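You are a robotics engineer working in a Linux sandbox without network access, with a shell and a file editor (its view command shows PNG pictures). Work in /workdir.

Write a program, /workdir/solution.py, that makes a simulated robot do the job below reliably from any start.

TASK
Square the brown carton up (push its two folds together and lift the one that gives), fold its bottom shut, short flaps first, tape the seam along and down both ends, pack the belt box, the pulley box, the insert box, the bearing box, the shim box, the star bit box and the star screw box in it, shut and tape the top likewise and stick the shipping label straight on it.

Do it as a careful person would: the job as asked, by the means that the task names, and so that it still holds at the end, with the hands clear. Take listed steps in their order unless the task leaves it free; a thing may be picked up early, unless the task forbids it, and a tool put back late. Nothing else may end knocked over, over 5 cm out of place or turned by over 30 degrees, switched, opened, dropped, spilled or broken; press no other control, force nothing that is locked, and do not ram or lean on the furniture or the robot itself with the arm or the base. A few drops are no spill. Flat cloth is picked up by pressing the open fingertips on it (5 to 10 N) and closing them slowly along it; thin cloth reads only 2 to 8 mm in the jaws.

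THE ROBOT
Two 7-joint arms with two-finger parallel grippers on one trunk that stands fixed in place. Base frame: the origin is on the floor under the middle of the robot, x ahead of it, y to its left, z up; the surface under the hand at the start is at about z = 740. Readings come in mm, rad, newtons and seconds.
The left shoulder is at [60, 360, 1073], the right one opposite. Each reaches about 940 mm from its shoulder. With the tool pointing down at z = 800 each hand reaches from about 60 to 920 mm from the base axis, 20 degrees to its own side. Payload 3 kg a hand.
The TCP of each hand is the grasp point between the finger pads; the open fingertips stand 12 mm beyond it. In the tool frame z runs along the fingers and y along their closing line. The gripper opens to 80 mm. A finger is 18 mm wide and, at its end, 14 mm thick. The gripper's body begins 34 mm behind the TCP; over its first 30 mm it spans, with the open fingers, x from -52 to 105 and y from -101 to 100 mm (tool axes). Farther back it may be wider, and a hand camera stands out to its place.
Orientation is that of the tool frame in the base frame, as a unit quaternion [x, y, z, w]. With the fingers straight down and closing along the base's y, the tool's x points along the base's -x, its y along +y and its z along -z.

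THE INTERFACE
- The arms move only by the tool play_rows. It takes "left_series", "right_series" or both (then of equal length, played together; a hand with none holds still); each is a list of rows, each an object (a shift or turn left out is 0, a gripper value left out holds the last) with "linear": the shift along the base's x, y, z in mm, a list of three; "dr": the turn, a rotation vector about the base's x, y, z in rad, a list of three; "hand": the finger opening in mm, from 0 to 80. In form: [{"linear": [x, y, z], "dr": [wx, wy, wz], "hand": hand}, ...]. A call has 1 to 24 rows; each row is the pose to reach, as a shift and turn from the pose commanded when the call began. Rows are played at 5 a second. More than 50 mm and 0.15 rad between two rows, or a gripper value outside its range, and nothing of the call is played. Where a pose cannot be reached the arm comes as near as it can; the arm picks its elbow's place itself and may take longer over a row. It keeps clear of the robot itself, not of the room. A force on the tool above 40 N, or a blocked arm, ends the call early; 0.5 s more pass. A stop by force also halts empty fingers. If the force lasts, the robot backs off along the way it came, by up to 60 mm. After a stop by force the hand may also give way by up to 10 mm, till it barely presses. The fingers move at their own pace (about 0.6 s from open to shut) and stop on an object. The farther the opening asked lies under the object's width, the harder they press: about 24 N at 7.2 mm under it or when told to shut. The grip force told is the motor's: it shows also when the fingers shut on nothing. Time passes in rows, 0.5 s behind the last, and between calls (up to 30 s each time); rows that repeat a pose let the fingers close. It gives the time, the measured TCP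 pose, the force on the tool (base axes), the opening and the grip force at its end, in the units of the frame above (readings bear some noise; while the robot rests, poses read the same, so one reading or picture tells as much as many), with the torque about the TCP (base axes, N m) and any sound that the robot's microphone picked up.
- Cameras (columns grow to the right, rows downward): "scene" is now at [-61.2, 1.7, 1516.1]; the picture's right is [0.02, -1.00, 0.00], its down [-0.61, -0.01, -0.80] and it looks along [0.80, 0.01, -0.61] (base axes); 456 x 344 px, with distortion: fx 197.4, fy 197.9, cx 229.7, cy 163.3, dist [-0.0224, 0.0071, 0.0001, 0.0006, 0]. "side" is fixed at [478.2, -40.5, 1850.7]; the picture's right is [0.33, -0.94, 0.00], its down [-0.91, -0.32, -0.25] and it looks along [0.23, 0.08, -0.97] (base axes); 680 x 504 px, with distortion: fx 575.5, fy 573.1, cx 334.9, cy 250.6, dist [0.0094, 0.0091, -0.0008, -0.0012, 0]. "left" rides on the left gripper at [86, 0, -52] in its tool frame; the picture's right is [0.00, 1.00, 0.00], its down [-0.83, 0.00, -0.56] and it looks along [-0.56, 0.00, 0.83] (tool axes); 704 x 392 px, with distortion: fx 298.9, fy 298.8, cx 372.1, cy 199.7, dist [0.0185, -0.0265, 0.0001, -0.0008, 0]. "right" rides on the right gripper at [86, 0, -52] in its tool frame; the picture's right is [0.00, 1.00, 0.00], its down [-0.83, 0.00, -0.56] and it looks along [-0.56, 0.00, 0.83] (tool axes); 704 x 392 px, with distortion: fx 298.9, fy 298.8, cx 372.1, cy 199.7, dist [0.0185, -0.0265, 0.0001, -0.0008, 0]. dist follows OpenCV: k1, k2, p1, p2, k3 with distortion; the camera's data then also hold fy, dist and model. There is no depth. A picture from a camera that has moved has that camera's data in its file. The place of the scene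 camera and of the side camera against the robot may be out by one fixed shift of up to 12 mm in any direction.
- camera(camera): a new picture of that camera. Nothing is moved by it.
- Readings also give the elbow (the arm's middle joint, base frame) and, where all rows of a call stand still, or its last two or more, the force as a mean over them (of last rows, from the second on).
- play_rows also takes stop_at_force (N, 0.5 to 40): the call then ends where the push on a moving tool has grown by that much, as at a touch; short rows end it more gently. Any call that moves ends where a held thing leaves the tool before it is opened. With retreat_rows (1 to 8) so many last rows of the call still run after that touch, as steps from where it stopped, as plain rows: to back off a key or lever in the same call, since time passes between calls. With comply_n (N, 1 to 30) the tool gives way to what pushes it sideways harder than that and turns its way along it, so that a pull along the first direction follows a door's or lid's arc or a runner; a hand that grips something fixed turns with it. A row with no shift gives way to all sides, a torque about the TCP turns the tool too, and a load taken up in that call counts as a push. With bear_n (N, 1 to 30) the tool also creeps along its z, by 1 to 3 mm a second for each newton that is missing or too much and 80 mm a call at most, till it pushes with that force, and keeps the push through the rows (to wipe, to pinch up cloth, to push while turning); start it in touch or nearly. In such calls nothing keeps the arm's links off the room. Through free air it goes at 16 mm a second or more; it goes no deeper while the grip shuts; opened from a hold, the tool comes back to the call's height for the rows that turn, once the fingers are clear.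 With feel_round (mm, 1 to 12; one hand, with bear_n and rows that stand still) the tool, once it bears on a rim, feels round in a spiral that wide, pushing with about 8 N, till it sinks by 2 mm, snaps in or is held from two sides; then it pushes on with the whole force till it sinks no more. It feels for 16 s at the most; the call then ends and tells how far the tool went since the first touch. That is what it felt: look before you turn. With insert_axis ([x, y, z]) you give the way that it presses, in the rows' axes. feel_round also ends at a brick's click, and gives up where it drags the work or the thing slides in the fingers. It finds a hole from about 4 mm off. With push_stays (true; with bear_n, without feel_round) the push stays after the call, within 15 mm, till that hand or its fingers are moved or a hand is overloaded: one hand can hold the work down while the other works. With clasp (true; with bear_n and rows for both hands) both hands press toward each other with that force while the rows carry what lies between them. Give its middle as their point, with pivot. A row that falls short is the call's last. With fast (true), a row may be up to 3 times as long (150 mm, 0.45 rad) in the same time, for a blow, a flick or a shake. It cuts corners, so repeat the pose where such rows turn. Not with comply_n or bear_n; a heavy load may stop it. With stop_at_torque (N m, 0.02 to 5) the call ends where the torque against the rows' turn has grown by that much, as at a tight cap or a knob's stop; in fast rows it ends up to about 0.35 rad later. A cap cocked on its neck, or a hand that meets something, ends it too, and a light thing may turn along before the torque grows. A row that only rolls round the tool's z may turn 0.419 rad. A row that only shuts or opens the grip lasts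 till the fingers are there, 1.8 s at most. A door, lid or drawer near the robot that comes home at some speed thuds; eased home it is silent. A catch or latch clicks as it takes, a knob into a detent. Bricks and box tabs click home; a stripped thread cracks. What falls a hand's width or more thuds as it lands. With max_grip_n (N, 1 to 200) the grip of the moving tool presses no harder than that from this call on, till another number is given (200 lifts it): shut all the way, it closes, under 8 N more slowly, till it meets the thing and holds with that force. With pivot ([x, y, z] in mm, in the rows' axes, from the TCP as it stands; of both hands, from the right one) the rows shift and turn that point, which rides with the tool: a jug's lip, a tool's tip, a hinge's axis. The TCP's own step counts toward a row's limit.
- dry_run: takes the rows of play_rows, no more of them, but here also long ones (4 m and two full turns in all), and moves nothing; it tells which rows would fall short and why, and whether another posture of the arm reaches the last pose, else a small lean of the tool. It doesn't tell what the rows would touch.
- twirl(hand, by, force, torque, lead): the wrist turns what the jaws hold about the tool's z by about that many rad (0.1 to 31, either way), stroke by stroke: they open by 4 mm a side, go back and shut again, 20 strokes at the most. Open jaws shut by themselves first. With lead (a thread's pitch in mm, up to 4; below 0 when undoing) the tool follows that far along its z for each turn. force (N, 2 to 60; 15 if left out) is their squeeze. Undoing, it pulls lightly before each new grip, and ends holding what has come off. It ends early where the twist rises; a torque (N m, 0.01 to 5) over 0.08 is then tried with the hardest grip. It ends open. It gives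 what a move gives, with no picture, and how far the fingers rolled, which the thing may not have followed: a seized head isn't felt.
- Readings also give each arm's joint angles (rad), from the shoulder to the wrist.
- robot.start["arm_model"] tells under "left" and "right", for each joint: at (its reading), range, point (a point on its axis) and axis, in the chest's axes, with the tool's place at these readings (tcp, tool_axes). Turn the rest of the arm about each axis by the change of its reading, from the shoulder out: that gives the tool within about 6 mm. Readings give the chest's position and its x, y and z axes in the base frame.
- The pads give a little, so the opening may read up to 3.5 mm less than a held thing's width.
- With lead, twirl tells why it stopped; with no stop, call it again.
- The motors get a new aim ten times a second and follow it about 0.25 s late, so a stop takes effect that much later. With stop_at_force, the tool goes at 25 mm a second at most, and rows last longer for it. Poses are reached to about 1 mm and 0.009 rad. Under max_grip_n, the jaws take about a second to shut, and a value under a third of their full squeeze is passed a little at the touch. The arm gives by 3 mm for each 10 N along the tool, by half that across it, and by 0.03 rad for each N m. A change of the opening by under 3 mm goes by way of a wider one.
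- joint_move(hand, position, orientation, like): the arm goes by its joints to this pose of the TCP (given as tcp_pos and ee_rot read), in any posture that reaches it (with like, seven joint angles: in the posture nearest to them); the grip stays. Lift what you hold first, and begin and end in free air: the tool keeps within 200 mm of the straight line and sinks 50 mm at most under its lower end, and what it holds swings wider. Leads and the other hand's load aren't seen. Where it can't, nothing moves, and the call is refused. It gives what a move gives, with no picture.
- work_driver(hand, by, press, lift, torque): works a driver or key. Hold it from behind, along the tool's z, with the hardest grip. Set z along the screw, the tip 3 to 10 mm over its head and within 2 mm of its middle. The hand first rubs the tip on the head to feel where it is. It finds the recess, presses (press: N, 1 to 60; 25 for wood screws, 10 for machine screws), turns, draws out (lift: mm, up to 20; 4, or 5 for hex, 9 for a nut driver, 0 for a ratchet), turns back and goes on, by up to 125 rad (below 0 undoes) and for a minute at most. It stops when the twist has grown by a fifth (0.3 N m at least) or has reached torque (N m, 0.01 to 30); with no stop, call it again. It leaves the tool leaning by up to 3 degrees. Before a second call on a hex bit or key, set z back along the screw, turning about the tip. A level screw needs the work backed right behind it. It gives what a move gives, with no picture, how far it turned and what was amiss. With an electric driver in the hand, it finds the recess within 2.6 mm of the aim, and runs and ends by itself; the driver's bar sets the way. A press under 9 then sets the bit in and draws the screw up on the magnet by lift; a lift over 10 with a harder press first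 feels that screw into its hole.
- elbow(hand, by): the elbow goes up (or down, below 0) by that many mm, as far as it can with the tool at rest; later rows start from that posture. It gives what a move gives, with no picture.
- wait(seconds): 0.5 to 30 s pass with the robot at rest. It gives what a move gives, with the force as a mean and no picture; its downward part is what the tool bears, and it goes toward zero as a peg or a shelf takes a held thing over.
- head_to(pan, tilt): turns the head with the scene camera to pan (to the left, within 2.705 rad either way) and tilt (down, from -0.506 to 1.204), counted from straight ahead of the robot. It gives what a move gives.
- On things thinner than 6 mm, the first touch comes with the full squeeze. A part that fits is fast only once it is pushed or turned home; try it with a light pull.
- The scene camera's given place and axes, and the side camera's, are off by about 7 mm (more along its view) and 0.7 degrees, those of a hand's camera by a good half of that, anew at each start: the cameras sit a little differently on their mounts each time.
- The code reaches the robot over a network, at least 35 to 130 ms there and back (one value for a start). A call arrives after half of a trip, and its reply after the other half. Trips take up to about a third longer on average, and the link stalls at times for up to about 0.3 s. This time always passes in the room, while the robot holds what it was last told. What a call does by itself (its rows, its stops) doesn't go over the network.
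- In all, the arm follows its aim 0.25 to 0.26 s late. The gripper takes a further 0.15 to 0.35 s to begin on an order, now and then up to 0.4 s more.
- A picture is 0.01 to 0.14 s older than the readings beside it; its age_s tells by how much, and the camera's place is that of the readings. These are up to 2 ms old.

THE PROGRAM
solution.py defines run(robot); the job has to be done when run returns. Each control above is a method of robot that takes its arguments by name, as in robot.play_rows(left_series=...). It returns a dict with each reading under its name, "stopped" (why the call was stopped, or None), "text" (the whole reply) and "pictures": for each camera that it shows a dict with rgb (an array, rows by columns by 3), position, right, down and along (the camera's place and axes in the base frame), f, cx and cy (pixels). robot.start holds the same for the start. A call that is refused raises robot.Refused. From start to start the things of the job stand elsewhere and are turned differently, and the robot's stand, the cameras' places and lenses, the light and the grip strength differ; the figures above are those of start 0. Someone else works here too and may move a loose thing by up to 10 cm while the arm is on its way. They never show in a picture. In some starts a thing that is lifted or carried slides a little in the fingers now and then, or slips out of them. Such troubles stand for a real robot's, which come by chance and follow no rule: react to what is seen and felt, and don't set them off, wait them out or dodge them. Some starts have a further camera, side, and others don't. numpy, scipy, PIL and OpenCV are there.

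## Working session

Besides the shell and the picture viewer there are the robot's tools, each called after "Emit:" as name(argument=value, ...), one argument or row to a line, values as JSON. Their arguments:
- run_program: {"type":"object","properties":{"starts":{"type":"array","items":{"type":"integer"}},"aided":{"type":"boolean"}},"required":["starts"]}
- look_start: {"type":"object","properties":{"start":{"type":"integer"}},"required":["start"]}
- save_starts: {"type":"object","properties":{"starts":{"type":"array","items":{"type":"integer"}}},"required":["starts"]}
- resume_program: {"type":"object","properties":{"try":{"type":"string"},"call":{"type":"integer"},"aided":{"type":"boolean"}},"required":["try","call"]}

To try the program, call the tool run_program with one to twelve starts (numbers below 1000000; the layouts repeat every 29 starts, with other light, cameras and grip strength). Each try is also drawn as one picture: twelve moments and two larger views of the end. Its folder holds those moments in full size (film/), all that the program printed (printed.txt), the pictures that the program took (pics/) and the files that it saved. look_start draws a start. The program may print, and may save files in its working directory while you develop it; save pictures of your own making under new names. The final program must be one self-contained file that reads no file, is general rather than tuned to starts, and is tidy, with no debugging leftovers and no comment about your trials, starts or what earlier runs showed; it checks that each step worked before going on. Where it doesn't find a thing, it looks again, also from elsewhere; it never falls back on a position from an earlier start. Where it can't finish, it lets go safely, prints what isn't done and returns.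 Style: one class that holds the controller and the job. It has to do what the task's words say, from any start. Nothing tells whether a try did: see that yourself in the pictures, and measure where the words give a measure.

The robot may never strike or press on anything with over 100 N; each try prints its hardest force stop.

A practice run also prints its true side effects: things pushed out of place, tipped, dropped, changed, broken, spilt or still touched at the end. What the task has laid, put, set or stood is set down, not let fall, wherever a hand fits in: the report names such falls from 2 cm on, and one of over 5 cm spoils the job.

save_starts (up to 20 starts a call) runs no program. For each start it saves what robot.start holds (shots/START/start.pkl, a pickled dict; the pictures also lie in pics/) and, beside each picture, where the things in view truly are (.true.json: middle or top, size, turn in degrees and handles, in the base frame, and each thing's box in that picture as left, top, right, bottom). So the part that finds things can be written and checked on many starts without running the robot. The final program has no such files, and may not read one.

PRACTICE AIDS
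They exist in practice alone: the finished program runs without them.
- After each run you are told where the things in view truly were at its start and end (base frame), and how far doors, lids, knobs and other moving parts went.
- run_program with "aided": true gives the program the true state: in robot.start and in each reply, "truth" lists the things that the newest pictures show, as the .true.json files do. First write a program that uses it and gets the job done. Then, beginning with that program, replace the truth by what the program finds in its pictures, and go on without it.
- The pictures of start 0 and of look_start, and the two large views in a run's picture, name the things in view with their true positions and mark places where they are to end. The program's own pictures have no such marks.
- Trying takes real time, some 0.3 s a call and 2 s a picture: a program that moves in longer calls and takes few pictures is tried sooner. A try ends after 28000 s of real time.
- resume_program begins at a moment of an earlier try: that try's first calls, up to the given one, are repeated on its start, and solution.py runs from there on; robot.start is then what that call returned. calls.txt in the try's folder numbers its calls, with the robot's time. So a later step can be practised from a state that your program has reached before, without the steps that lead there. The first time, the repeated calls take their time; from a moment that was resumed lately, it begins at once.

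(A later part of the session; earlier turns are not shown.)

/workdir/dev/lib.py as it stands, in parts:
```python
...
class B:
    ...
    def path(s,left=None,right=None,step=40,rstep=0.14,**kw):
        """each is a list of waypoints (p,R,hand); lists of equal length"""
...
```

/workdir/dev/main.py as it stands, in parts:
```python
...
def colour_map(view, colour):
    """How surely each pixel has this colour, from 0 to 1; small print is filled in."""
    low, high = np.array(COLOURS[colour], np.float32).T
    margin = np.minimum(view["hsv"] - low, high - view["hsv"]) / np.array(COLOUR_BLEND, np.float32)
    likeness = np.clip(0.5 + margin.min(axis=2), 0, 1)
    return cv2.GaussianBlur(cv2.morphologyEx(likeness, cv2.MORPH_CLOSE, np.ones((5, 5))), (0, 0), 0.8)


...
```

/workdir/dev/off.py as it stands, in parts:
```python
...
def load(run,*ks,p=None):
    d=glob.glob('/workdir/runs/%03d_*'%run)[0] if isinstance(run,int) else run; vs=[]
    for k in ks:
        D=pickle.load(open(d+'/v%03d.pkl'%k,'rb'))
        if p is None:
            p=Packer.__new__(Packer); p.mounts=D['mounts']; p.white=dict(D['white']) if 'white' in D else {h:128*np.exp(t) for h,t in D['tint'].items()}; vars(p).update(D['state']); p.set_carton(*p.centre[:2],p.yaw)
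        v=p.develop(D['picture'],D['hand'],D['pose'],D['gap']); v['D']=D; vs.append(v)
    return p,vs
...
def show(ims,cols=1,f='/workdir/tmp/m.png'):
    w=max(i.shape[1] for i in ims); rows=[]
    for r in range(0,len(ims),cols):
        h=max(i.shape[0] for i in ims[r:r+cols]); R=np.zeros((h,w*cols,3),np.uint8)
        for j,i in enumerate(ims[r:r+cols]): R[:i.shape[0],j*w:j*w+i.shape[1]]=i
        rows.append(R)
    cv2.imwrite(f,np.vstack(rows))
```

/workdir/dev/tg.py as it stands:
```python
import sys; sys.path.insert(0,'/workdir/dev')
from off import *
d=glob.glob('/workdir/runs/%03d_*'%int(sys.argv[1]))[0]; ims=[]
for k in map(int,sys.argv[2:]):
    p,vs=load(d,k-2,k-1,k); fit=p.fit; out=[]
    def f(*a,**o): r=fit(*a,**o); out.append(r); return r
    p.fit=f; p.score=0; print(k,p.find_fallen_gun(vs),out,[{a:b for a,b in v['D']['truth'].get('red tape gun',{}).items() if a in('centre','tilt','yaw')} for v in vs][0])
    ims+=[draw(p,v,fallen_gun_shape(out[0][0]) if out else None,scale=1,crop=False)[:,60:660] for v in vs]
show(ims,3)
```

```bash
cd /workdir; sed -n 620,1302p dev/main.py | head -c 29000
```

```text
    def drag(self):
        """Slides the flat carton under two fingertips to where its flaps overhang the table's edge."""
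        def tips(x, y, yaw, left_height, right_height):
            t = rot(Z, yaw) @ X
            return ((np.array([x, y, left_height]) - 70 * t, down(yaw), 0),
                    (np.array([x, y, right_height]) + 230 * t, down(yaw + 180), 0))

        for _ in range(4):
            self.watch_lying()
            start = self.lying[:3]
            if np.all(np.abs(start - SQUARING_SPOT) < (8, 12, 3)):
                return
            self.both(tips(*start, 850, 850), tips(*start, 775, 775))
            for hand in HANDS:
                self.require(self.go(hand, shifted(self.aim[hand], -25 * Z), step=3, touch=5), "no carton under the finger")
            heights = [self.aim[hand][0][2] - 2.5 for hand in HANDS]
            self.both(*[tips(*start + share * (SQUARING_SPOT - start), *heights) for share in np.linspace(0, 1, 6)], step=15)
            self.rise(*HANDS, height=850)
            self.lying[:3] = SQUARING_SPOT
        raise RuntimeError("the flat carton does not slide to the table's edge")

    def lift_fold(self):
        """Pushes the two folds together and lifts the right one till the carton stays ajar."""
        x, y, yaw, skew = *self.lying[:3], max(self.lying[3] - 2.5, 2)
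        base, t = np.array([x, y, TABLE]), rot(Z, yaw) @ X
        grips, heights = (down(yaw, -6), down(yaw + 180, -10)), np.array([2.6, 2.2])

        def folds(squeeze, angle):
            corners = (base - (HALF_LONG - squeeze) * t + heights[0] * Z,
                       base + (HALF_LONG + 160 * cos(angle) - squeeze) * t + (heights[1] + 160 * sin(angle)) * Z)
            return [(corner - axes @ (-FINGER_HALF_WIDTH, 0, FINGERTIP), axes, 40) for corner, axes in zip(corners, grips)]

        wide = folds(-9, skew)
        self.both(*[[(*shifted(pose, height * Z), 40) for pose in wide] for height in (100, 30)])
        self.require(not self.both([shifted(pose, 4 * Z) for pose in wide], step=8, touch=6), "the fingers met something")
        self.both(wide, wide, wide, step=1)
        heights += [pose[0][2] - self.pose(hand)[0][2] for pose, hand in zip(wide, HANDS)]
        squeeze = 8.0
        for _ in range(4):
            self.both(*[folds(squeeze, skew)] * 3, step=2)
            push = (self.force("right") - self.force("left")) @ t / 2
            squeeze += np.clip((27 - push) / 2.2, -6, 6)
        self.require(push > 18, "the folds were not between the fingers")
        self.both(*[folds(squeeze * share, angle) for angle, share in
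                    ((5, 1), (10, 1), (15, 1), (20, 0.9), (30, 0.7), (40, 0.55), (50, 0.45), (55, 0.4)) if angle > skew], step=3)
        self.wait(2)
        self.both(*[folds(squeeze * share, angle) for angle, share in ((45, 0.3), (35, 0.1), (30, -0.5), (28, -1.3))], step=3)
        self.rise(*HANDS, height=900)
        self.lying[3] = 16

    def open_carton(self):
        if self.lying is None:
            self.calibrate()
        self.drag()
        if self.lying[3] < 11:
            self.lift_fold()
            self.watch_lying()
        self.require(self.lying[3] >= 11, "the fold did not rise")

    @staticmethod
    def pinch(centre, axes, skew, bend=0.0):
        """Poses in which the hands hold the two short bottom flaps, bent out by bend."""
        t, s, up = axes.T
        side, out = t * cos(skew) + s * sin(skew), s * cos(skew) - t * sin(skew)
        poses = []
        for sign in (1, -1):
            inward = -up * cos(bend) - sign * out * sin(bend)
            position = centre + sign * (45 * side - HALF_LONG * t + BOARD / 2 * out) + (HALF_WALL - 3.5) * up - 62 * inward
            poses.append((position, frame(inward * cos(15) + sign * side * sin(15), side)))
        return poses

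    def stand_carton(self):
        """Takes the carton by its short flaps, bends its corners past square so that it stays so, and stands it bottom up."""
        if self.attempt:
            self.open_carton()
        centre, axes = lying_frame(*self.lying)
        grip = self.pinch(centre, axes, self.lying[3])
        self.both([(np.array([450.0, 300 * side, 980]), self.aim[hand][1], 18) for hand, side in zip(HANDS, (1, -1))])
        self.swing("left", shifted(backed(grip[0], 50), (-10, 60, 80)), (1.16, 0.79, -0.19, 2.53, -2.37, 1.67, -1.08))
        self.swing("right", shifted(backed(grip[1], 50), (-10, -60, 80)), (0.96, 0.75, -0.05, 2.5, -2.48, 1.56, 1.38))
        self.both([backed(pose, 50) for pose in grip])
        self.require(not self.both(grip, touch=5), "the fingers did not pass over the flaps")
        self.fingers(0, *HANDS)
        self.require(all(1.5 < self.gap(hand) < 6 for hand in HANDS), "the flaps are not in the fingers")
        self.held = HANDS, []

        def carry(*stages):
            self.both(*[self.pinch(np.array(place, float), rot(Z, yaw) @ rot(Y, pitch) @ np.c_[-Y, Z, -X], skew, bend)
                        for place, pitch, yaw, skew, bend in stages], step=25, turn=4)
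            self.require(all(self.gap(hand) > 1.5 for hand in HANDS), "the carton slipped out of the fingers")

        carry(*[((606, 20, height), 0, 0, skew, bend) for skew, height, bend in
                ((25, 790, 0), (40, 820, 5), (60, 845, 10), (90, 850, 10), (110, 850, 5), (137, 850, 0)) if skew > self.lying[3]])
        self.wait(20)
        carry(((606, 20, 850), 0, 0, 110, 5), *[((606 + 0.6 * pitch, 20, 860 + 0.5 * pitch), pitch, 0, 90, 2) for pitch in range(0, 91, 15)])
        carry(((645, 10, 900), 90, 30, 90, 2), ((653, -21, 890), 90, 66, 90, 2), ((653, -21, 880), 90, 66, 90, 2))
        self.both([shifted(self.aim[hand], -20 * Z) for hand in HANDS], touch=3)
        self.fingers(30, *HANDS)
        self.held = None
        self.both([shifted(self.aim[hand], (-10, 0, 60)) for hand in HANDS], step=15)
        self.both(*[((np.array([600.0, 220, 1080]), down(-114)), (np.array([680.0, -200, 1080]), down(yaw))) for yaw in (170, 66)])
        self.set_carton(653, -21, -24)
        self.watch()

    # ----- flaps -----

    def set_carton(self, x, y, yaw):
        self.centre, self.yaw = np.array([x, y, 0.0]), yaw
        self.t, self.s, _ = rot(Z, yaw).T

    def at(self, along, across, height):
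        return self.centre + along * self.t + across * self.s + height * Z

    def watch(self):
        """Measures the standing carton and its flaps from both sides."""
        for along, across in ((0, 155), (-60, 220)):
            self.both([(self.at(along, across * side, self.hinge + 225), down(self.yaw - 90 * side), 80) for side in (1, -1)])
            views = [self.look(hand) for hand in HANDS]
            if self.match_standing(views) > 0.45:
                return views
        raise RuntimeError("the standing carton was not made out")

    def on_flap(self, flap, angle, radius, dip, inside=False):
        """The pose of shut fingers that hold a flap at this angle from its outer face, or from its inner one."""
        inward = (self.t, -self.t, -self.s, self.s)[flap]
        half, height = (HALF_LONG, self.hinge - 3.5) if flap < 2 else (HALF_SHORT, self.hinge)
        hinge = self.at(0, 0, height) - half * inward
        push, angle = (-inward, -angle) if inside else (inward, angle)
        along, back = push * sin(angle) + Z * cos(angle), Z * sin(angle) - push * cos(angle)
        finger, flank = push * cos(dip) - Z * sin(dip), push * sin(dip) + Z * cos(dip)
        board = 0 if inside else BOARD
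        if not inside and dip > 90 + angle:
            tip = hinge + FLAP * along + board * back - FINGER_HALF_WIDTH * flank + (FLAP - radius) * finger
        else:
            tip = hinge + radius * along + board * back + FINGER_HALF_WIDTH * flank * np.clip((angle - dip) / 20, -1, 1)
        return tip - FINGERTIP * finger, frame(finger, -inward), 0

    def over_ends(self):
        """Where the hands pass between the carton's sides and its ends."""
        return ((self.at(-110, 120, self.hinge + 160), down(self.yaw - 45), 0),
                (self.at(90, -120, self.hinge + 160), down(self.yaw + 135), 0))

    def spread_long_flaps(self, limit, seconds):
        def flaps(*angles):
            return [self.on_flap(flap, angle, 62, 90, inside=True) for flap, angle in zip((2, 3), angles)]

        start = np.maximum(self.flaps[2:], 0) + 8
        left, right = flaps(*start)
        self.both(((*shifted(left, 80 * Z + 40 * self.s), 0), (*shifted(right, 80 * Z - 40 * self.s), 0)),
                  (shifted(left, 40 * Z), shifted(right, 40 * Z)))
        self.require(not self.both((left, right), touch=4), "the fingers did not get inside the long flaps")
        self.both(*[flaps(*angles) for angles in np.linspace(start, (-limit, -limit), 8)], step=8)
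        self.wait(seconds)
        self.both(*[flaps(back - limit, back - limit) for back in (20, 40, 50)], step=15)
        self.rise(*HANDS, height=self.hinge + 150)
        self.flaps[2:] = -0.5 * limit

    def spread_short_flaps(self):
        def flaps(near, far):
            apart = np.interp(near, (-15, 5), (0, 20)) * self.s
            return ((*shifted(self.on_flap(0, near, 62, np.interp(near, (-40, 8), (90, 96)), inside=True), apart), 0),
                    (*shifted(self.on_flap(1, far, 62, np.interp(far, (-40, 12), (76, 92)), inside=True), -apart), 0))

        start = flaps(*np.maximum(self.flaps[:2], 0) + 12)
        self.both(self.over_ends(), [shifted(pose, 50 * Z) for pose in start])
        self.require(not self.both(start, touch=4), "the fingers did not get inside the short flaps")
        self.both(*[flaps(-near, -far) for near, far in
                    ((0, 0), (15, 14), (30, 24), (45, 30), (60, 34), (75, 37), (90, 39), (100, 40))], step=8)
        self.wait(10)
        self.both(flaps(-80, -25), flaps(-60, -10), flaps(-45, 0), step=15)
        self.both([shifted(self.aim[hand], 80 * Z) for hand in HANDS], self.over_ends())
        self.flaps[:2] = -59, -19

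    def fold_short_flaps(self):
        def flaps(near, far):
            return (self.on_flap(0, near, 58, np.interp(near, (-75, -20, 20, 100), (62, 72, 82, 70))),
                    self.on_flap(1, far, 58, np.interp(far, (-30, 0, 100), (104, 96, 70))))

        start = np.minimum(self.flaps[:2], 0) - (16, 11)
        near, far = flaps(*start)
        self.both(self.over_ends(), (backed(near, 90), shifted(far, 60 * Z)), (near, far))
        self.both(*[flaps(*angles) for angles in np.linspace(start, (100, 100), 12)], step=8)
        self.wait(10)
        self.both(*[flaps(angle, angle) for angle in (80, 60, 40, 30)], step=15)
        self.both([shifted(self.aim[hand], 70 * Z) for hand in HANDS], self.over_ends())
        self.flaps[:2] = 55

    def fold_long_flaps(self):
        """The right hand keeps the short flaps down till the left flap lies on them; then both are creased."""
        def flap(index, angle):
            return self.on_flap(index, angle, np.interp(angle, (0, 60, 95), (58, 46, 41)),
                                np.interp(angle, (-40, 0, 20, 40, 75), (66, 72, 70, 64, 58)))

        def fold(hand, index, end):
            start = min(self.flaps[index], 0) - 20
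            self.go(hand, (*backed(flap(index, start), 105), 0), flap(index, start))
            self.go(hand, *[flap(index, angle) for angle in np.linspace(start, end, 9)], step=8)

        def keeper(height):
            return self.at(0, -50, self.hinge + height), down(self.yaw + 90), 80

        self.both(((self.at(0, 260, self.hinge + 150), down(self.yaw - 90), 0), keeper(130)))
        self.go("right", keeper(70))
        self.go("right", keeper(6), step=8)
        fold("left", 2, 88)
        self.go("left", flap(2, 75))
        self.go("right", keeper(120))
        fold("right", 3, 75)
        self.both((flap(2, 95), flap(3, 95)), step=8)
        self.wait(10)
        self.both(*[(flap(2, angle), flap(3, angle)) for angle in (70, 45, 25)], step=20)
        self.both([shifted(self.aim[hand], (-20, 60 * side, 100)) for hand, side in zip(HANDS, (1, -1))])
        self.flaps[:] = 80, 80, 50, 50

    def shut_short_flaps(self):
        self.watch()
        if max(self.flaps[2:]) > -8:
            self.spread_long_flaps(45, 0.5)
            self.watch()
        self.fold_short_flaps()
        self.watch()
        self.require(min(self.flaps[:2]) > 20, "a short flap did not stay folded")

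    def shut_long_flaps(self):
        self.fold_long_flaps()
        self.watch()
        self.require(min(self.flaps) > 20, "a flap did not stay folded")

    def open_top(self):
        """Bends the top flaps outward, so that the hand can reach in."""
        self.watch()
        if self.flaps[0] > -35:
            self.spread_short_flaps()
            self.watch()
        if max(self.flaps[2:]) > -35:
            self.spread_long_flaps(90, 8)
            self.watch()
        self.require(max(self.flaps[[0, 2, 3]]) < -30, "the top flaps did not stay open")

    # ----- tape -----

    @staticmethod
    def on_handle(place, ahead=51):
        return np.r_[place[:2], 768] + ahead * rot(Z, place[2]) @ X, down(place[2], 10)

    def grip_handle(self, grip):
        """Grips the handle of the lying gun; tells whether the hand had room to get there."""
        self.go("right", (*shifted(grip, 50 * Z), 70), shifted(grip, 40 * Z))
        if not self.reach("right", grip):
            self.go("right", shifted(grip, 50 * Z))
            return False
        self.fingers(0, "right")
        self.require(19 < self.gap("right") < 25, "the gun's handle is not in the fingers")
        return True

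    def take_gun(self):
        """Picks the gun up close to its head; with too little room there, it is first drawn back by its handle's end."""
        stands = [(np.array(place, float), down(yaw, 20), 70) for place, yaw in
                  (((640, -270, 1000), 0), ((600, -380, 1050), 20), ((620, -200, 1080), -20))]
        self.go("right", (np.array([620.0, -280, TRAVEL]), down(40)))
        place = self.home_in("right", stands, "tape gun", self.find_gun, self.on_handle)
        if not self.grip_handle(self.on_handle(place)):
            self.require(self.grip_handle(self.on_handle(place, -15)), "the fingers did not pass round the gun's handle")
            place[0] -= 35
            self.go("right", self.on_handle(place, -15), step=6)
            self.fingers(70, "right")
            self.rise("right", height=820)
            self.require(self.grip_handle(self.on_handle(place)), "the hand has no room beside the gun's head")
        self.gun_home = self.gun_home or tuple(place)
        self.gun_astray, self.gun_seat = True, rot(Y, -10)
        self.held = ("right",), self.gun_way(self.gun_home)[::-1]
        self.go("right", *self.gun_way(place)[1:], step=25)
        self.measure_gun()

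    def gun_way(self, place):
        """From the table to where the gun stands on its head. Its weight would twist it in the pads while it lies flat,
        so its head stays low till it is tipped up and on edge."""
        position, axes = self.on_handle(place)
        rear, left, _ = (axes @ rot(Y, -10)).T
        return [(position + rise, rot(left, pitch) @ rot(rear, -roll) @ axes)
                for rise, pitch, roll in (((0, 0, 15), 0, 0), ((-15, 0, 135), 28, 40), ((-25, 0, 185), 42, 62))]

    def restore_gun(self):
        """Brings a gun that has slipped out of the fingers back to where it lay, hub up."""
        for _ in range(6 * self.gun_astray):
            views = []
            for place, yaw in (((700, -300, 1120), 0), ((740, -400, 1100), 80), ((720, -200, 1100), -60)):
                self.go("right", (np.array(place, float), down(yaw, 10), 80))
                views.append(self.look("right"))
            values = self.find_fallen_gun(views)
            self.require(values is not None, "the fallen tape gun was not found")
            hub, roll = gun_axes(values)[:, 2], values[:3] + gun_axes(values) @ ROLL
            grips = [(values[:3] - 48 * gun_axes(values)[:, 0], down(wrap(values[3] + turn, 80), tilt))
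                     for tilt in (0, 15, -15, 30, -30, 45) for turn in (0, 180) if abs(wrap(values[3] + turn - 80)) < 150]
            grips = [grip for grip in grips if self.has_room("right", grip)]
            if hub[2] > 0.9 and np.linalg.norm(values[:2] - self.gun_home[:2]) < 35 and abs(wrap(values[3] - self.gun_home[2])) < 20:
                self.gun_astray = False
                return
            if abs(hub[2]) < 0.7:
                push = np.r_[-hub[:2], 0] / np.linalg.norm(hub[:2])
                self.shove("right", roll + 30 * Z - 55 * push, 80 * push)
            elif grips and np.linalg.norm(roll[:2] - GUN_SPOT) < 130:
                self.dangle_gun(grips[0], values)
            else:
                self.shove("right", roll + 28 * Z, np.r_[GUN_SPOT - roll[:2], 0], 8)
        self.require(not self.gun_astray, "the fallen tape gun could not be put right")

    def dangle_gun(self, grip, values):
        """Lets the gun hang from a light grip on its handle's end, turns its hub ahead and lays it down where it belongs."""
        self.go("right", (*shifted(backed(grip, 100), 200 * Z), 60), backed(grip, 100), backed(grip, 50))
        self.require(self.reach("right", grip), "the fingers did not pass round the gun's handle")
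        self.fingers(0, "right", most=10)
        self.require(19 < self.gap("right") < 30, "the gun's handle is not in the fingers")
        ahead, spot = rot(Z, values[3]) @ X, np.r_[GUN_SPOT, TABLE + 325]
        self.go("right", *[(grip[0] + 175 * (1 - cos(angle)) * ahead + 300 * sin(angle) * Z, grip[1]) for angle in range(15, 91, 15)], step=20)
        start = wrap(np.degrees(np.arctan2(*grip[1][1::-1, 1])) - 90, 80)
        end = wrap(start - values[3] + self.gun_home[2] + 180 * (gun_axes(values)[2, 2] < 0), 80)
        ahead, left, _ = rot(Z, self.gun_home[2]).T
        home, axes = np.r_[self.gun_home[:2], 0] - 48 * ahead, rot(left, -25) @ down(end)
        over = home + 170 * ahead + spot[2] * Z
        self.go("right", *[(spot, down(yaw)) for yaw in np.linspace(start, end, 4)], (over, axes), step=15, turn=5)
        self.require(self.go("right", (over - 60 * Z, axes), step=4, touch=2), "the gun does not hang from the fingers")
        length = self.aim["right"][0][2] - TABLE
        self.go("right", *[(home + (170 - length * sin(angle)) * ahead + (TABLE + length * cos(angle)) * Z, axes)
                           for angle in range(5, 41, 5)], (home + 770 * Z, axes), step=10)
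        self.fingers(60, "right")
        self.rise("right")

    def measure_gun(self):
        """Finds how the gun sits in the fingers: the handle's two edges in the picture meet where it points."""
        view = self.look("right")
        mask = cv2.morphologyEx((colour_map(view, "handle") > 0.5).astype(np.uint8), cv2.MORPH_OPEN, np.ones((15, 15)))
        _, labels, stats, _ = cv2.connectedComponentsWithStats(mask[20:250])
        self.require(len(stats) > 1 and stats[1:, cv2.CC_STAT_AREA].max() > 10000, "the gun's handle is not before the camera")
        handle = labels == 1 + np.argmax(stats[1:, cv2.CC_STAT_AREA])
        planes = []
        for columns in (np.argmax(handle, axis=1), handle.shape[1] - 1 - np.argmax(handle[:, ::-1], axis=1)):
            edge = np.c_[columns, np.arange(20, 250)].astype(np.float32)
            dx, dy, x, y = cv2.fitLine(edge, cv2.DIST_WELSCH, 0, 0.01, 0.01).ravel()
            planes.append(view["lens"].T @ np.cross((x, y, 1), (dx, dy, 0)))
        rear = self.pose("right")[1].T @ self.camera_pose(view)[1] @ np.cross(*planes)
        rear *= np.sign(rear[0]) / np.linalg.norm(rear)
        self.require(rear[0] > cos(25), "the gun has turned in the fingers")
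        self.gun_seat = frame(np.cross(rear, Y) / np.linalg.norm(np.cross(rear, Y)), rear)

    def gun_pose(self, spot, lean):
        """The pose that puts the roller's axle at spot (along the seam, over the shut face), the handle leaning by lean."""
        axis, side = self.t * cos(lean) - Z * sin(lean), self.t * sin(lean) + Z * cos(lean)
        position = self.at(spot[0], 0, self.face + spot[1]) - self.gun_length * axis + 37 * side
        return position, np.c_[-axis, side, np.cross(side, axis)] @ self.gun_seat.T

    def lead_roller(self, *stages):
        """Leads the roller through stages of (spot, lean) and gives the force on it."""
        poses = [self.gun_pose(*stage) for stage in stages]
        self.go("right", *poses, *poses[-1:] * 3, step=6, turn=4)
        return (self.force("right") - self.gun_load) @ np.c_[self.t, Z]

    def roll(self, spot, facing, force):
        """Rolls on to spot, where the carton faces that way, and corrects the path till the roller bears with this force.

        The gun points at the carton, so that the force does not prise the fingers open."""
        normal = np.array([cos(facing), sin(facing)])
        self.roller = spot, facing
        for _ in range(10):
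            felt = self.lead_roller((spot + self.roller_shift - 0.42 * force * normal, 170 - facing))
            excess = felt @ normal - force
            if -0.25 * force < excess < 0.6 * force:
                return
            self.roller_shift += normal * np.clip(0.4 * excess, -3, 4)
            self.require(np.abs(self.roller_shift).max() < 15, "the roller lost the carton")

    def fingertips(self, along, across, push, tilt):
        """Poses over a spot of the shut face, by height, in which the hand leans away from push."""
        finger = push * sin(tilt) - Z * cos(tilt)
        return lambda height: (self.at(along, across, self.face + height) - FINGERTIP * finger, frame(finger, -push))

    def start_tape(self):
        """Presses the tape's end on the far wall and rolls it up over the edge."""
        self.go("right", shifted(self.gun_pose((170, -50), 72), -110 * self.s), self.gun_pose((160, -37), 77),
                self.gun_pose((142, -37), 77), step=25)
        self.measure_gun()
        self.wait(2)
        self.gun_load, self.roller = self.force("right"), ((126, -37), 0)
        self.taping = self.parted = False
        along, seated = 134.0, self.gap("right")
        while not self.taping and along > 100 and self.gap("right") < seated + 3:
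            along -= 1.5
            self.require(self.lead_roller(((along, -37), 77))[0] < 12, "the gun met something at the far end")
        self.lead_roller(*[((along - inward, height), lean) for inward, height, lean in
                           ((1, -28, 69), (2, -18, 62), (3, -3, 60), (5, 7, 62), (10, 14, 70), (17, 15, 80))])
        self.require(self.taping, "the tape did not stick to the far end")
        return along - 17

    def tape_seam(self):
        """Draws tape up the far end, along the seam and down the near end while the left hand keeps the flaps flat."""
        seam = self.fingertips(-20, 0, self.t, 30)
        self.go("left", (*seam(105), 70), seam(55))
        self.go("left", seam(12), (*seam(9), 30), seam(0), step=6)
        self.press("left", 15)
        self.gun_length, self.roller_shift = 179.0, np.zeros(2)
        edge = self.start_tape()
        for along in (edge, edge - 20, 55):
            self.roll((along, 13), 90, 10)
        self.measure_gun()
        self.roll((55, 13), 90, 10)

        side = self.fingertips(0, 64, -self.s, 35)
        self.go("left", seam(30), shifted(seam(55), 100 * self.s - 40 * self.t), (*shifted(side(50), 56 * self.s), 80), side(20))
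        self.go("left", side(-1), step=5)
        self.press("left", 15)
        for along, force in ((10, 11), (-40, 11), (-80, 11), (-97, 8)):
            self.roll((along, 13), 90, force)
        self.gun_length, self.roller_shift = self.gun_length + self.roller_shift[1], np.array([-5.0, 0.0])
        self.lead_roller(((-122, 10), 80), ((-131, 6), 35), ((-135, -11), -10))
        for height in (-11, -11, -26, -42):
            self.roll((-125.5, height), 180, 8)
        self.require(not self.parted, "the tape parted on the way")
        self.cut_tape()

    def cut_tape(self):
        """Tips the blade into the tape where the roller stands, and takes both hands off the carton."""
        if not self.roller:
            return
        (spot, facing), self.roller = self.roller, None
        spot, normal = spot + self.roller_shift, np.array([cos(facing), sin(facing)])
        if facing == 180:
            self.lead_roller(*[(spot - 2 * normal, lean) for lean in range(-2, 39, 8)])
            for lean, depth in ((44, 3), (50, 4), (55, 4), (58, 6), (61, 9), (63, 11)):
                if self.taping:
                    self.lead_roller((spot - depth * normal, lean))
        self.taped = self.parted and facing == 180
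        self.go("right", shifted(self.aim["right"], 45 * np.c_[self.t, Z] @ normal), step=6)
        self.go("left", shifted(self.aim["left"], (0, 40, 60)), shifted(self.aim["left"], (0, 80, 160)))
        along, height = spot[0] + 45 * normal[0], 35 if self.taped else 110
        self.go("right", self.gun_pose((along, height), 65), shifted(self.gun_pose((max(along, 0), height), 55), -170 * self.s))
        self.taping = False

    def seal(self):
        if self.attempt:
            self.watch()
        if not self.taped:
            if self.gun_astray:
                self.restore_gun()
                self.watch()
            self.take_gun()
            self.tape_seam()
            self.put_back()
        self.taped, self.flaps[:] = False, 90
        self.watch()
        self.require(min(self.flaps[2:]) > 75, "the tape does not hold the flaps")

    # ----- turning over -----

    def clasp(self, centre, axes, tilt, gap):
        """Poses in which the open fingertips of both hands lie on the long walls."""
        _, s, up = axes.T
        poses = []
        for out in (s, -s):
            finger, flank = -out * cos(tilt) - up * sin(tilt), up * cos(tilt) - out * sin(tilt)
            tip = centre + out * (HALF_SHORT + BOARD + gap) + FINGER_HALF_WIDTH * np.sign(tilt) * (up - flank)
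            poses.append((tip - FINGERTIP * finger, frame(finger, -flank), 80))
        return poses

    def squeeze(self):
        line = self.pose("left")[0] - self.pose("right")[0]
        return (self.force("left") - self.force("right")) @ line / np.linalg.norm(line) / 2

    def turn_over(self):
        self.watch()
        centre, axes = self.at(0, 0, self.face - 75), rot(Z, self.yaw)
        wide = self.clasp(centre, axes, 35, 30)
        self.both([shifted(pose, 130 * Z) for pose in wide], wide)
        for gap in range(2, -13, -2):
            self.both(*[self.clasp(centre, axes, 35, gap)] * 3, step=8)
            if self.squeeze() > 8:
                break
        self.require(self.squeeze() > 8, "the carton is not between the hands")
        self.held = HANDS, []

        def carry(*stages, step=25):
            poses = [self.clasp(np.array(place, float), rot(Z, yaw) @ rot(Y, pitch), tilt, gap) for place, yaw, pitch, tilt in stages]
            self.both(*poses, poses[-1], poses[-1], step=step)
            self.require(self.squeeze() > 3, "the carton slipped from between the hands")

        carry((centre + 30 * Z, self.yaw, 0, 35), ((650, -10, 930), -12, 0, 18), ((610, 0, 950), 0, 0, 0))
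        carry(*[((610, 0, 950), 0, pitch, 0) for pitch in (45, 90, 135, 180)])
        carry(((650, -10, 900), -10, 180, -12), ((660, -10, 830), -17, 180, -20))
        carry(((660, -10, TABLE + 75), -17, 180, -20), step=4)
        self.set_carton(660, -10, -17)
        self.both([shifted(self.aim[hand], 25 * side * self.s) for hand, side in zip(HANDS, (1, -1))], step=8)
        self.held = None
        self.both([shifted(self.aim[hand], (-40, 60 * side, 200)) for hand, side in zip(HANDS, (1, -1))],
                  *[self.clasp(np.array([610.0, 0, 1050]), rot(Y, pitch), 0, 90) for pitch in (135, 45, 0)])
        self.hinge, self.face, self.flaps = HINGE_UPRIGHT, FACE_UPRIGHT, np.zeros(4)
        self.watch()

    # ----- packing -----

    @staticmethod
    def box_grips(place, size, offset, tilt, depth):
        """The grips on a box that the left arm reaches, easiest first: pose, tilt and the width between the fingers."""
        choices = []
        for quarter in range(4):
            yaw, width = wrap(place[2] + 90 * quarter, -90), size[1 - quarter % 2]
            ways = []
            for more, lean in ((0, 0), (0, 8), (0, -8), (8, 0)):
                axes = down(yaw) @ rot(X, lean) @ rot(Y, tilt + more)
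                dip = np.abs(axes[2]) @ (FINGER_HALF_WIDTH, width / 2 + 15, FINGERTIP)
                position = np.r_[place[:2], TABLE + max(size[2] - depth, dip + 5)] - offset * down(yaw)[:, 0]
                reach = np.linalg.norm(position - WRIST * axes[:, 2] - SHOULDERS["left"])
                cost = width + abs(lean) + more + abs(yaw + 90) / 20 + 10 * max(reach - WRIST_REACH, 0)
                ways.append((cost, (position, axes), tilt + more, width))
            if -215 < yaw < 30 and width <= 72:
                choices.append(min(ways, key=lambda way: way[0]
```

```bash
cd /workdir; sed -n 319,372p dev/main.py; echo ......; sed -n 1133,1302p dev/main.py; cat dev/off.py
```

```text
    def has_room(self, hand, pose):
        """Whether the arm reaches this pose with the hand clear of the table and of the standing carton."""
        position, axes = pose
        along, across, height = np.abs((position + HAND_BODY @ axes.T - self.centre) @ rot(Z, self.yaw)).T
        margin = 15 + np.clip(height - self.hinge + 10, 0, 70) * (min(self.flaps) < -10)
        meets = (along < HALF_LONG + margin) & (across < HALF_SHORT + margin) & (height < self.hinge + FLAP + 10)
        return (not meets.any() and height.min() > TABLE + 10
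                and np.linalg.norm(position - WRIST * axes[:, 2] - SHOULDERS[hand]) < WRIST_REACH - 5)

    def shove(self, hand, tip, way, force=0):
        """Moves the shut fingertips from tip along way: beside a thing to tip it over, or bearing on its top to slide it."""
        leans = (rot(rot(Z, toward) @ Y, -lean) @ down(-yaw * SIDES[hand])
                 for lean in (0, 15, 30, 45) for toward in range(0, 360, 30) for yaw in (90, 45, 135, 0))
        poses = ((tip - FINGERTIP * axes[:, 2], axes) for axes in leans)
        pose = next((pose for pose in poses if self.has_room(hand, pose) and self.has_room(hand, shifted(pose, way))), None)
        self.require(pose, "what fell lies out of reach")
        self.go(hand, (*shifted(backed(pose, 120), 130 * Z), 0), backed(pose, 120), backed(pose, 50))
        touched = self.go(hand, shifted(pose, -1.5 * force * Z), touch=3)
        if force and touched:
            self.press(hand, force)
        if touched == bool(force):
            self.go(hand, shifted(self.aim[hand], way), touch=15)
        self.go(hand, backed(self.aim[hand], 120), shifted(backed(self.aim[hand], 120), 130 * Z))

    def put_back(self):
        """Takes what is held back along its way, lowers it till it stands and lets go of it."""
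        if not self.held:
            return
        hands, way = self.held
        if way:
            self.go(*hands, *way, step=25)
        self.move(**{hand: [shifted(self.aim[hand], -Z * (25 if way else 150))] for hand in hands}, step=4, touch=4)
        self.fingers(min(self.gap(hands[0]) + 25, 80), *hands)
        self.held = None
        if way:
            self.gun_astray = self.gun_astray and hands != ("right",)
            self.rise(*hands)

    @staticmethod
    def require(condition, complaint):
        if not condition:
            raise RuntimeError(complaint)

    # ----- vision -----

    def look(self, hand):
        """A hand camera's picture, undistorted and white-balanced on the table, with the fingers masked."""
        self.wait()
        picture = self.robot.camera(camera=hand)["pictures"][hand]
        return self.develop(picture, hand, self.pose(hand), self.gap(hand))

    def develop(self, picture, hand, pose, gap):
        lens = np.array([[picture["f"], 0, picture["cx"]], [0, picture.get("fy", picture["f"]), picture["cy"]], [0, 0, 1]])
        bend = np.array(picture.get("dist", np.zeros(5)), float)
......
            if -215 < yaw < 30 and width <= 72:
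                choices.append(min(ways, key=lambda way: way[0]))
        choices.sort(key=lambda choice: choice[0])
        return [choice[1:] for choice in choices if choice[0] < choices[0][0] + 100]

    def pack(self, name, colour, size, across, tilt, depth):
        side = int(np.sign(across))
        if self.attempt:
            self.watch()
        self.go("right", (np.array([560.0, -400, TRAVEL]), down(40)))
        stands = [(np.array(place, float), down(yaw, lean), 80) for place, yaw, lean in
                  (((740, 340, 1030), -90, 25), ((640, 400, 1000), 0, 10), ((700, 200, 1080), -90, 20))]

        def choose(place):
            grips = self.box_grips(place, size, abs(across) - 30, tilt, depth)
            return grips[self.attempt % len(grips)]

        place = self.home_in("left", stands, name, lambda view: self.find_box(view, colour, size), lambda place: choose(place)[0])
        grip, tilt, width = choose(place)
        self.go("left", (*shifted(grip, 50 * Z), min(width + 16, 80)), shifted(grip, 32 * Z), step=10)
        self.require(self.reach("left", grip), "the fingers did not pass round the " + name)
        self.fingers(0, "left")
        self.require(abs(self.gap("left") - width + 1) < 4, "the %s is not in the fingers" % name)
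        self.held = ("left",), [shifted(grip, (-20, 0, 230)), shifted(grip, 20 * Z)]

        def inside(height):
            return self.at(0, 30 * side, height), down(self.yaw - 90 * side, tilt)

        midway = np.array([630.0, 150, 990]), down(-90 if side > 0 else -30, tilt)
        level = self.stacks[side] + grip[0][2] - TABLE
        self.go("left", shifted(grip, (-20, 0, 200)), midway, inside(980), inside(900))
        self.require(not self.go("left", inside(level + 15), touch=3), "the %s met something on its way in" % name)
        self.require(self.go("left", inside(level - 35), step=3, touch=2), "the %s found nothing to stand on" % name)
        self.require(abs(self.gap("left") - width + 1) < 4, "the %s slipped out of the fingers" % name)
        self.stacks[side] += size[2] + min(self.aim["left"][0][2] - level, 0)
        self.fingers(min(width + 16, 80), "left")
        self.held = None
        self.go("left", inside(980), midway)

    # ----- label -----

    def take_label(self):
        """Pinches the end of the label that overhangs its feeder and draws it off.

        The hand backs off as it shuts, so that the lower finger lifts the end instead of pushing it along."""
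        stands = [(np.array(place, float), down(yaw, 20), 62) for place, yaw in
                  (((760, -350, 1030), 90), ((680, -400, 1030), 0), ((640, -300, 1100), 0))]
        x, y, yaw = self.seek("right", stands, "shipping label", lambda view: self.find_label(view, LABEL_HEIGHT))
        self.require(y < -250, "the label is not on its feeder")
        ahead = rot(Z, wrap(yaw, 0, 180)) @ X
        finger = ahead * cos(42) - Z * sin(42)

        def pinch(share, back=0, height=0):
            lead = share * (8 * ahead - 6 * Z) - back * ahead + height * Z
            return np.array([x, y, LABEL_HEIGHT + 1]) - 19 * ahead - 33 * finger + lead, frame(finger, np.cross(ahead, Z))

        self.swing("right", pinch(1, 80, 170), (-1.05, 0.8, 1.0, 2.0, -2.25, 0.4, 0.1))
        self.go("right", pinch(1, 70, 60))
        self.require(self.reach("right", pinch(1, 40)) and self.reach("right", pinch(1)), "the fingers did not get to the label")
        for share, opening in ((1, 54), (0.75, 40), (0.5, 27), (0.25, 14), (0, 6)):
            self.go("right", (*pinch(share), opening))
        self.fingers(0, "right")
        self.require(self.gap("right") < 1, "the label is wedged between the fingers")
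        self.go("right", pinch(0, 50, 85), step=8)
        self.go("right", (np.array([660.0, -250, 1000]), pinch(0)[1]))

    def press_label(self, along, across):
        """Sets the shut fingertips of the left hand down on the label."""
        tips = self.fingertips(along, across, -self.t * cos(30) - self.s * sin(30), 15)
        self.go("left", (*tips(40), 0), tips(15))
        self.require(self.go("left", tips(-12), step=3, touch=3), "no carton under the label")
        self.press("left", 12)

    def lay_label(self):
        """Lays the label along the right flap. The left hand pins its far end while the right one peels off its glue."""
        finger = self.t * cos(30) - Z * sin(30)

        def laying(height):
            return self.at(15 - np.sqrt(76 ** 2 - height ** 2), -38, self.face + height) - 33 * finger, frame(finger, -self.s)

        self.go("right", shifted(laying(54), 50 * Z), laying(54), step=25)
        self.go("right", *[laying(height) for height in (45, 35, 25, 15)], step=4)
        self.go("left", (self.at(45, 60, self.face + 130), down(self.yaw - 150, -15), 0))
        self.press_label(2, -38)
        self.fingers(16, "right")
        self.go("right", shifted(self.aim["right"], -45 * self.t + 10 * Z), step=3)
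        self.go("right", shifted(self.aim["right"], -20 * self.t - 100 * self.s + 80 * Z), (np.array([600.0, -330, 1050]), laying(0)[1]))
        self.go("left", shifted(self.aim["left"], 40 * Z))
        self.park("right")

    def label_on_carton(self):
        """Place and turn of the label in the carton's axes, or None."""
        for view in self.watch():
            place = self.find_label(view, self.face)
            if place is not None:
                along, across, _ = (np.r_[place[:2], 0] - self.centre) @ rot(Z, self.yaw)
                if abs(along) < HALF_LONG and abs(across) < HALF_SHORT:
                    return along, across, wrap(place[2] - self.yaw, 0, 180)
        return None

    def stick_label(self):
        place = self.label_on_carton() if self.attempt else None
        if place is None:
            self.take_label()
            self.lay_label()
            place = -36, -38, 0
        for along in (38, 0, -38):
            self.press_label(place[0] + along, place[1])
            self.go("left", shifted(self.aim["left"], 30 * Z))
        self.rise("left", height=1000)
        place = self.label_on_carton()
        self.require(place and abs(place[2]) < 8, "the label does not lie straight on the carton")

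    # ----- the job -----

    def open_idle_fingers(self):
        """Opens the fingers that have lost what they held, and those that pinch something they are not to carry."""
        if self.held and all(self.gap(hand) < 1 for hand in self.held[0]):
            self.held = None
        for hand in HANDS:
            if self.reading[hand + "_gripper_force"] > 3 and not (self.held and hand in self.held[0]):
                self.fingers(min(self.gap(hand) + 16, 80), hand)

    def withdraw(self):
        low = [hand for hand in HANDS if self.aim[hand][0][2] < 1030]
        if low:
            self.move(**{hand: [shifted(backed(self.aim[hand], 20), 20 * Z)] for hand in low}, step=10)
            self.rise(*low, height=1060)

    def let_go(self):
        """Sets down whatever is held and takes the hands clear; what goes amiss on the way is tried once more."""
        for action in (self.open_idle_fingers, self.cut_tape, self.put_back, self.withdraw, self.park):
            for _ in range(2):
                try:
                    action()
                    break
                except self.troubles:
                    continue

    def steps(self):
        shut = [("short flaps", self.shut_short_flaps), ("long flaps", self.shut_long_flaps), ("tape", self.seal)]
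        return ([("opening the flat carton", self.open_carton), ("squaring the carton up", self.stand_carton)]
                + [("the bottom's " + name, step) for name, step in shut]
                + [("turning the carton over", self.turn_over), ("opening the top", self.open_top)]
                + [("packing the " + box[0], lambda box=box: self.pack(*box)) for box in BOXES]
                + [("the top's " + name, step) for name, step in shut]
                + [("the label", self.stick_label)])

    def persist(self, step):
        """Tries a step up to four times, letting go in between; gives what went wrong if it never worked."""
        for self.attempt in range(4):
            try:
                return step()
            except self.troubles as error:
                problem = error
            self.let_go()
        return problem

    def work(self):
        steps = self.steps()
        for index, (_, step) in enumerate(steps):
            problem = self.persist(step)
            if problem:
                print("Stopped: %s. Not done: %s." % (problem, ", ".join(name for name, _ in steps[index:])))
                return
        print("The carton is packed, taped and labelled.")


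def run(robot):
    Packer(robot).work()
import sys,pickle,glob,types
sys.path.insert(0,'/workdir/dev')
from main import *
import main
np.set_printoptions(precision=1,suppress=True,linewidth=200)
def load(run,*ks,p=None):
    d=glob.glob('/workdir/runs/%03d_*'%run)[0] if isinstance(run,int) else run; vs=[]
    for k in ks:
        D=pickle.load(open(d+'/v%03d.pkl'%k,'rb'))
        if p is None:
            p=Packer.__new__(Packer); p.mounts=D['mounts']; p.white=dict(D['white']) if 'white' in D else {h:128*np.exp(t) for h,t in D['tint'].items()}; vars(p).update(D['state']); p.set_carton(*p.centre[:2],p.yaw)
        v=p.develop(D['picture'],D['hand'],D['pose'],D['gap']); v['D']=D; vs.append(v)
    return p,vs
def draw(p,v,bodies,colour=None,scale=2,crop=True,pad=40):
    P=v['D']['picture']; im=cv2.undistort(P['rgb'],v['lens'],np.array(P['dist']))[:,:,::-1].copy()
    if colour: im=np.hstack([im,np.repeat((colour_map(v,colour)*200*(0.4+0.6*v['free']))[...,None],3,2).astype(np.uint8)])
    im=cv2.resize(im,None,fx=scale,fy=scale,interpolation=cv2.INTER_CUBIC); W=704*scale; parts=[im[:,:W].copy()]+([im[:,W:].copy()] if colour else [])
    if bodies is not None:
        o=(p.project(v,bodies)+0.5)*scale-0.5
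        for q in parts:
            for c in o: cv2.polylines(q,[cv2.convexHull(np.round(np.clip(c,-5000,5000)*16).astype(np.int32))],True,(255,255,0),1,cv2.LINE_AA,shift=4)
        if crop:
            a=np.maximum(o.reshape(-1,2).min(0)-pad*scale,0).astype(int); b=(o.reshape(-1,2).max(0)+pad*scale).astype(int); parts=[q[a[1]:b[1],a[0]:b[0]] for q in parts]
    return np.hstack(parts)
def show(ims,cols=1,f='/workdir/tmp/m.png'):
    w=max(i.shape[1] for i in ims); rows=[]
    for r in range(0,len(ims),cols):
        h=max(i.shape[0] for i in ims[r:r+cols]); R=np.zeros((h,w*cols,3),np.uint8)
        for j,i in enumerate(ims[r:r+cols]): R[:i.shape[0],j*w:j*w+i.shape[1]]=i
        rows.append(R)
    cv2.imwrite(f,np.vstack(rows))
```

```bash
cd /workdir; time python3 dev/tg.py 92 35; cat runs/092*/printed.txt | head -60
```

```text
35 [ 554.5 -256.2  767.8   14.6    8.3   78.4] [(array([ 554.5, -256.2,  767.8,   14.6,    8.3,   78.4]), np.float64(0.4))] {'centre': [638.0, -228.0, 769.0], 'yaw': 8.0, 'tilt': 0}
5@210
drop out 1.9
   v35 [ 554.5 -256.2  767.8   14.6    8.4   78.4] m0.40 ([638.0, -228.0, 769.0], 8.0, 0) #241
   v38 [ 554.2 -255.8  767.2   14.8    8.5   78.6] m0.39 ([638.0, -228.0, 769.0], 8.0, 0) #255
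   v41 [ 554.5 -256.2  767.5   13.9    7.5   78.1] m0.40 ([638.0, -228.0, 769.0], 8.0, 0) #269
   v44 [ 554.3 -256.4  767.6   14.5    8.2   78.2] m0.40 ([638.0, -228.0, 769.0], 8.0, 0) #283
   v47 [ 554.6 -256.6  768.4   14.     7.9   77.1] m0.40 ([638.0, -228.0, 769.0], 8.0, 0) #297
   v50 [ 554.6 -256.5  768.1   14.3    8.    77.8] m0.40 ([638.0, -228.0, 769.0], 8.0, 0) #311
  FAIL the fallen tape gun could not be put right [('restore_gun', 926)]
   v53 [ 554.4 -256.   767.4   14.5    8.1   78.4] m0.40 ([638.0, -228.0, 769.0], 8.0, 0) #328
   v56 [ 554.5 -256.5  767.5   14.5    8.    78. ] m0.40 ([638.0, -228.0, 769.0], 8.0, 0) #342
   v59 [ 554.2 -256.   767.2   15.     8.4   79.6] m0.39 ([638.0, -228.0, 769.0], 8.0, 0) #356
   v62 [ 554.5 -256.2  767.8   14.4    8.2   78. ] m0.39 ([638.0, -228.0, 769.0], 8.0, 0) #370
   v65 [ 554.3 -256.4  767.6   14.2    8.    77.5] m0.41 ([638.0, -228.0, 769.0], 8.0, 0) #384
   v68 [ 554.5 -256.1  767.6   14.6    8.1   78.7] m0.40 ([638.0, -228.0, 769.0], 8.0, 0) #398
  FAIL the fallen tape gun could not be put right [('restore_gun', 926)]
real	0m1.514s
user	0m1.255s
sys	0m0.196s
```

View /workdir/tmp/m.png

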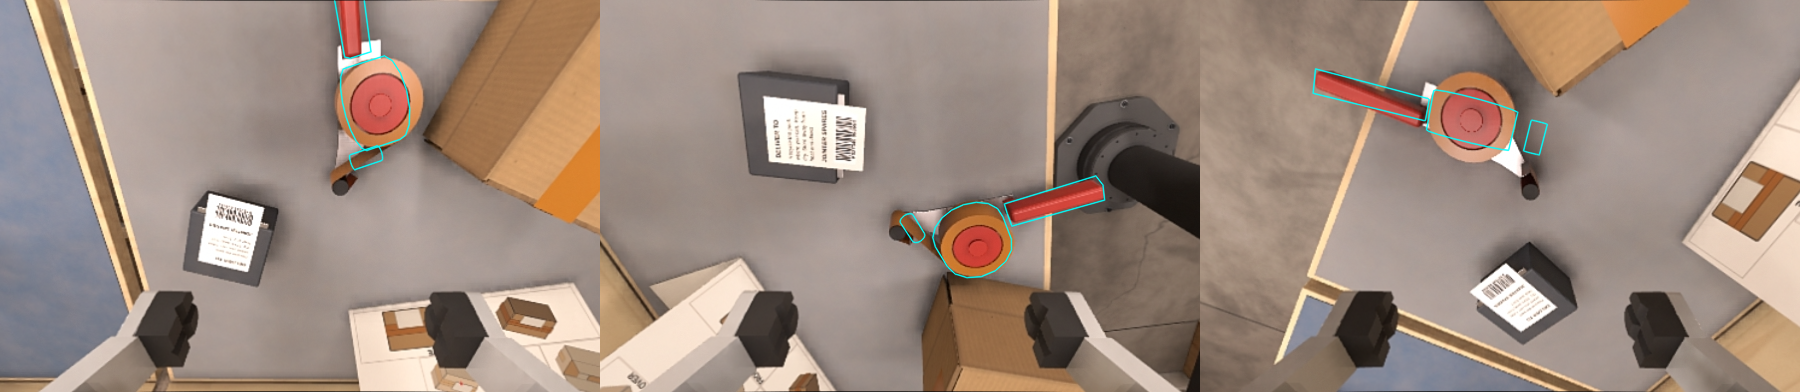

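```bash
cd /workdir; cat > dev/tg2.py <<'E'
import sys; sys.path.insert(0,'/workdir/dev')
from off import *
ims=[]
for run,k in ((92,35),(91,28)):
    d=glob.glob('/workdir/runs/%03d_*'%run)[0]
    p,vs=load(d,k-2,k-1,k)
    for v in vs:
        m=np.dstack([colour_map(v,'card'),colour_map(v,'tape'),colour_map(v,'red')])
        ims.append((m*255).astype(np.uint8)[:,60:660])
    v=vs[2]
    if run==92:
        for nm,(x,y) in dict(roll=(330,85),roll2=(335,150),card=(380,40),card2=(380,20)).items(): print(nm, np.round(v['hsv'][y,x],2).tolist())
show(ims,3)
E
python3 dev/tg2.py
```

```text
roll [27.270000457763672, 0.5, 1.2200000286102295]
roll2 [17.43000030517578, 0.30000001192092896, 1.0499999523162842]
card [32.75, 0.4099999964237213, 1.100000023841858]
card2 [33.86000061035156, 0.41999998688697815, 1.2000000476837158]
```

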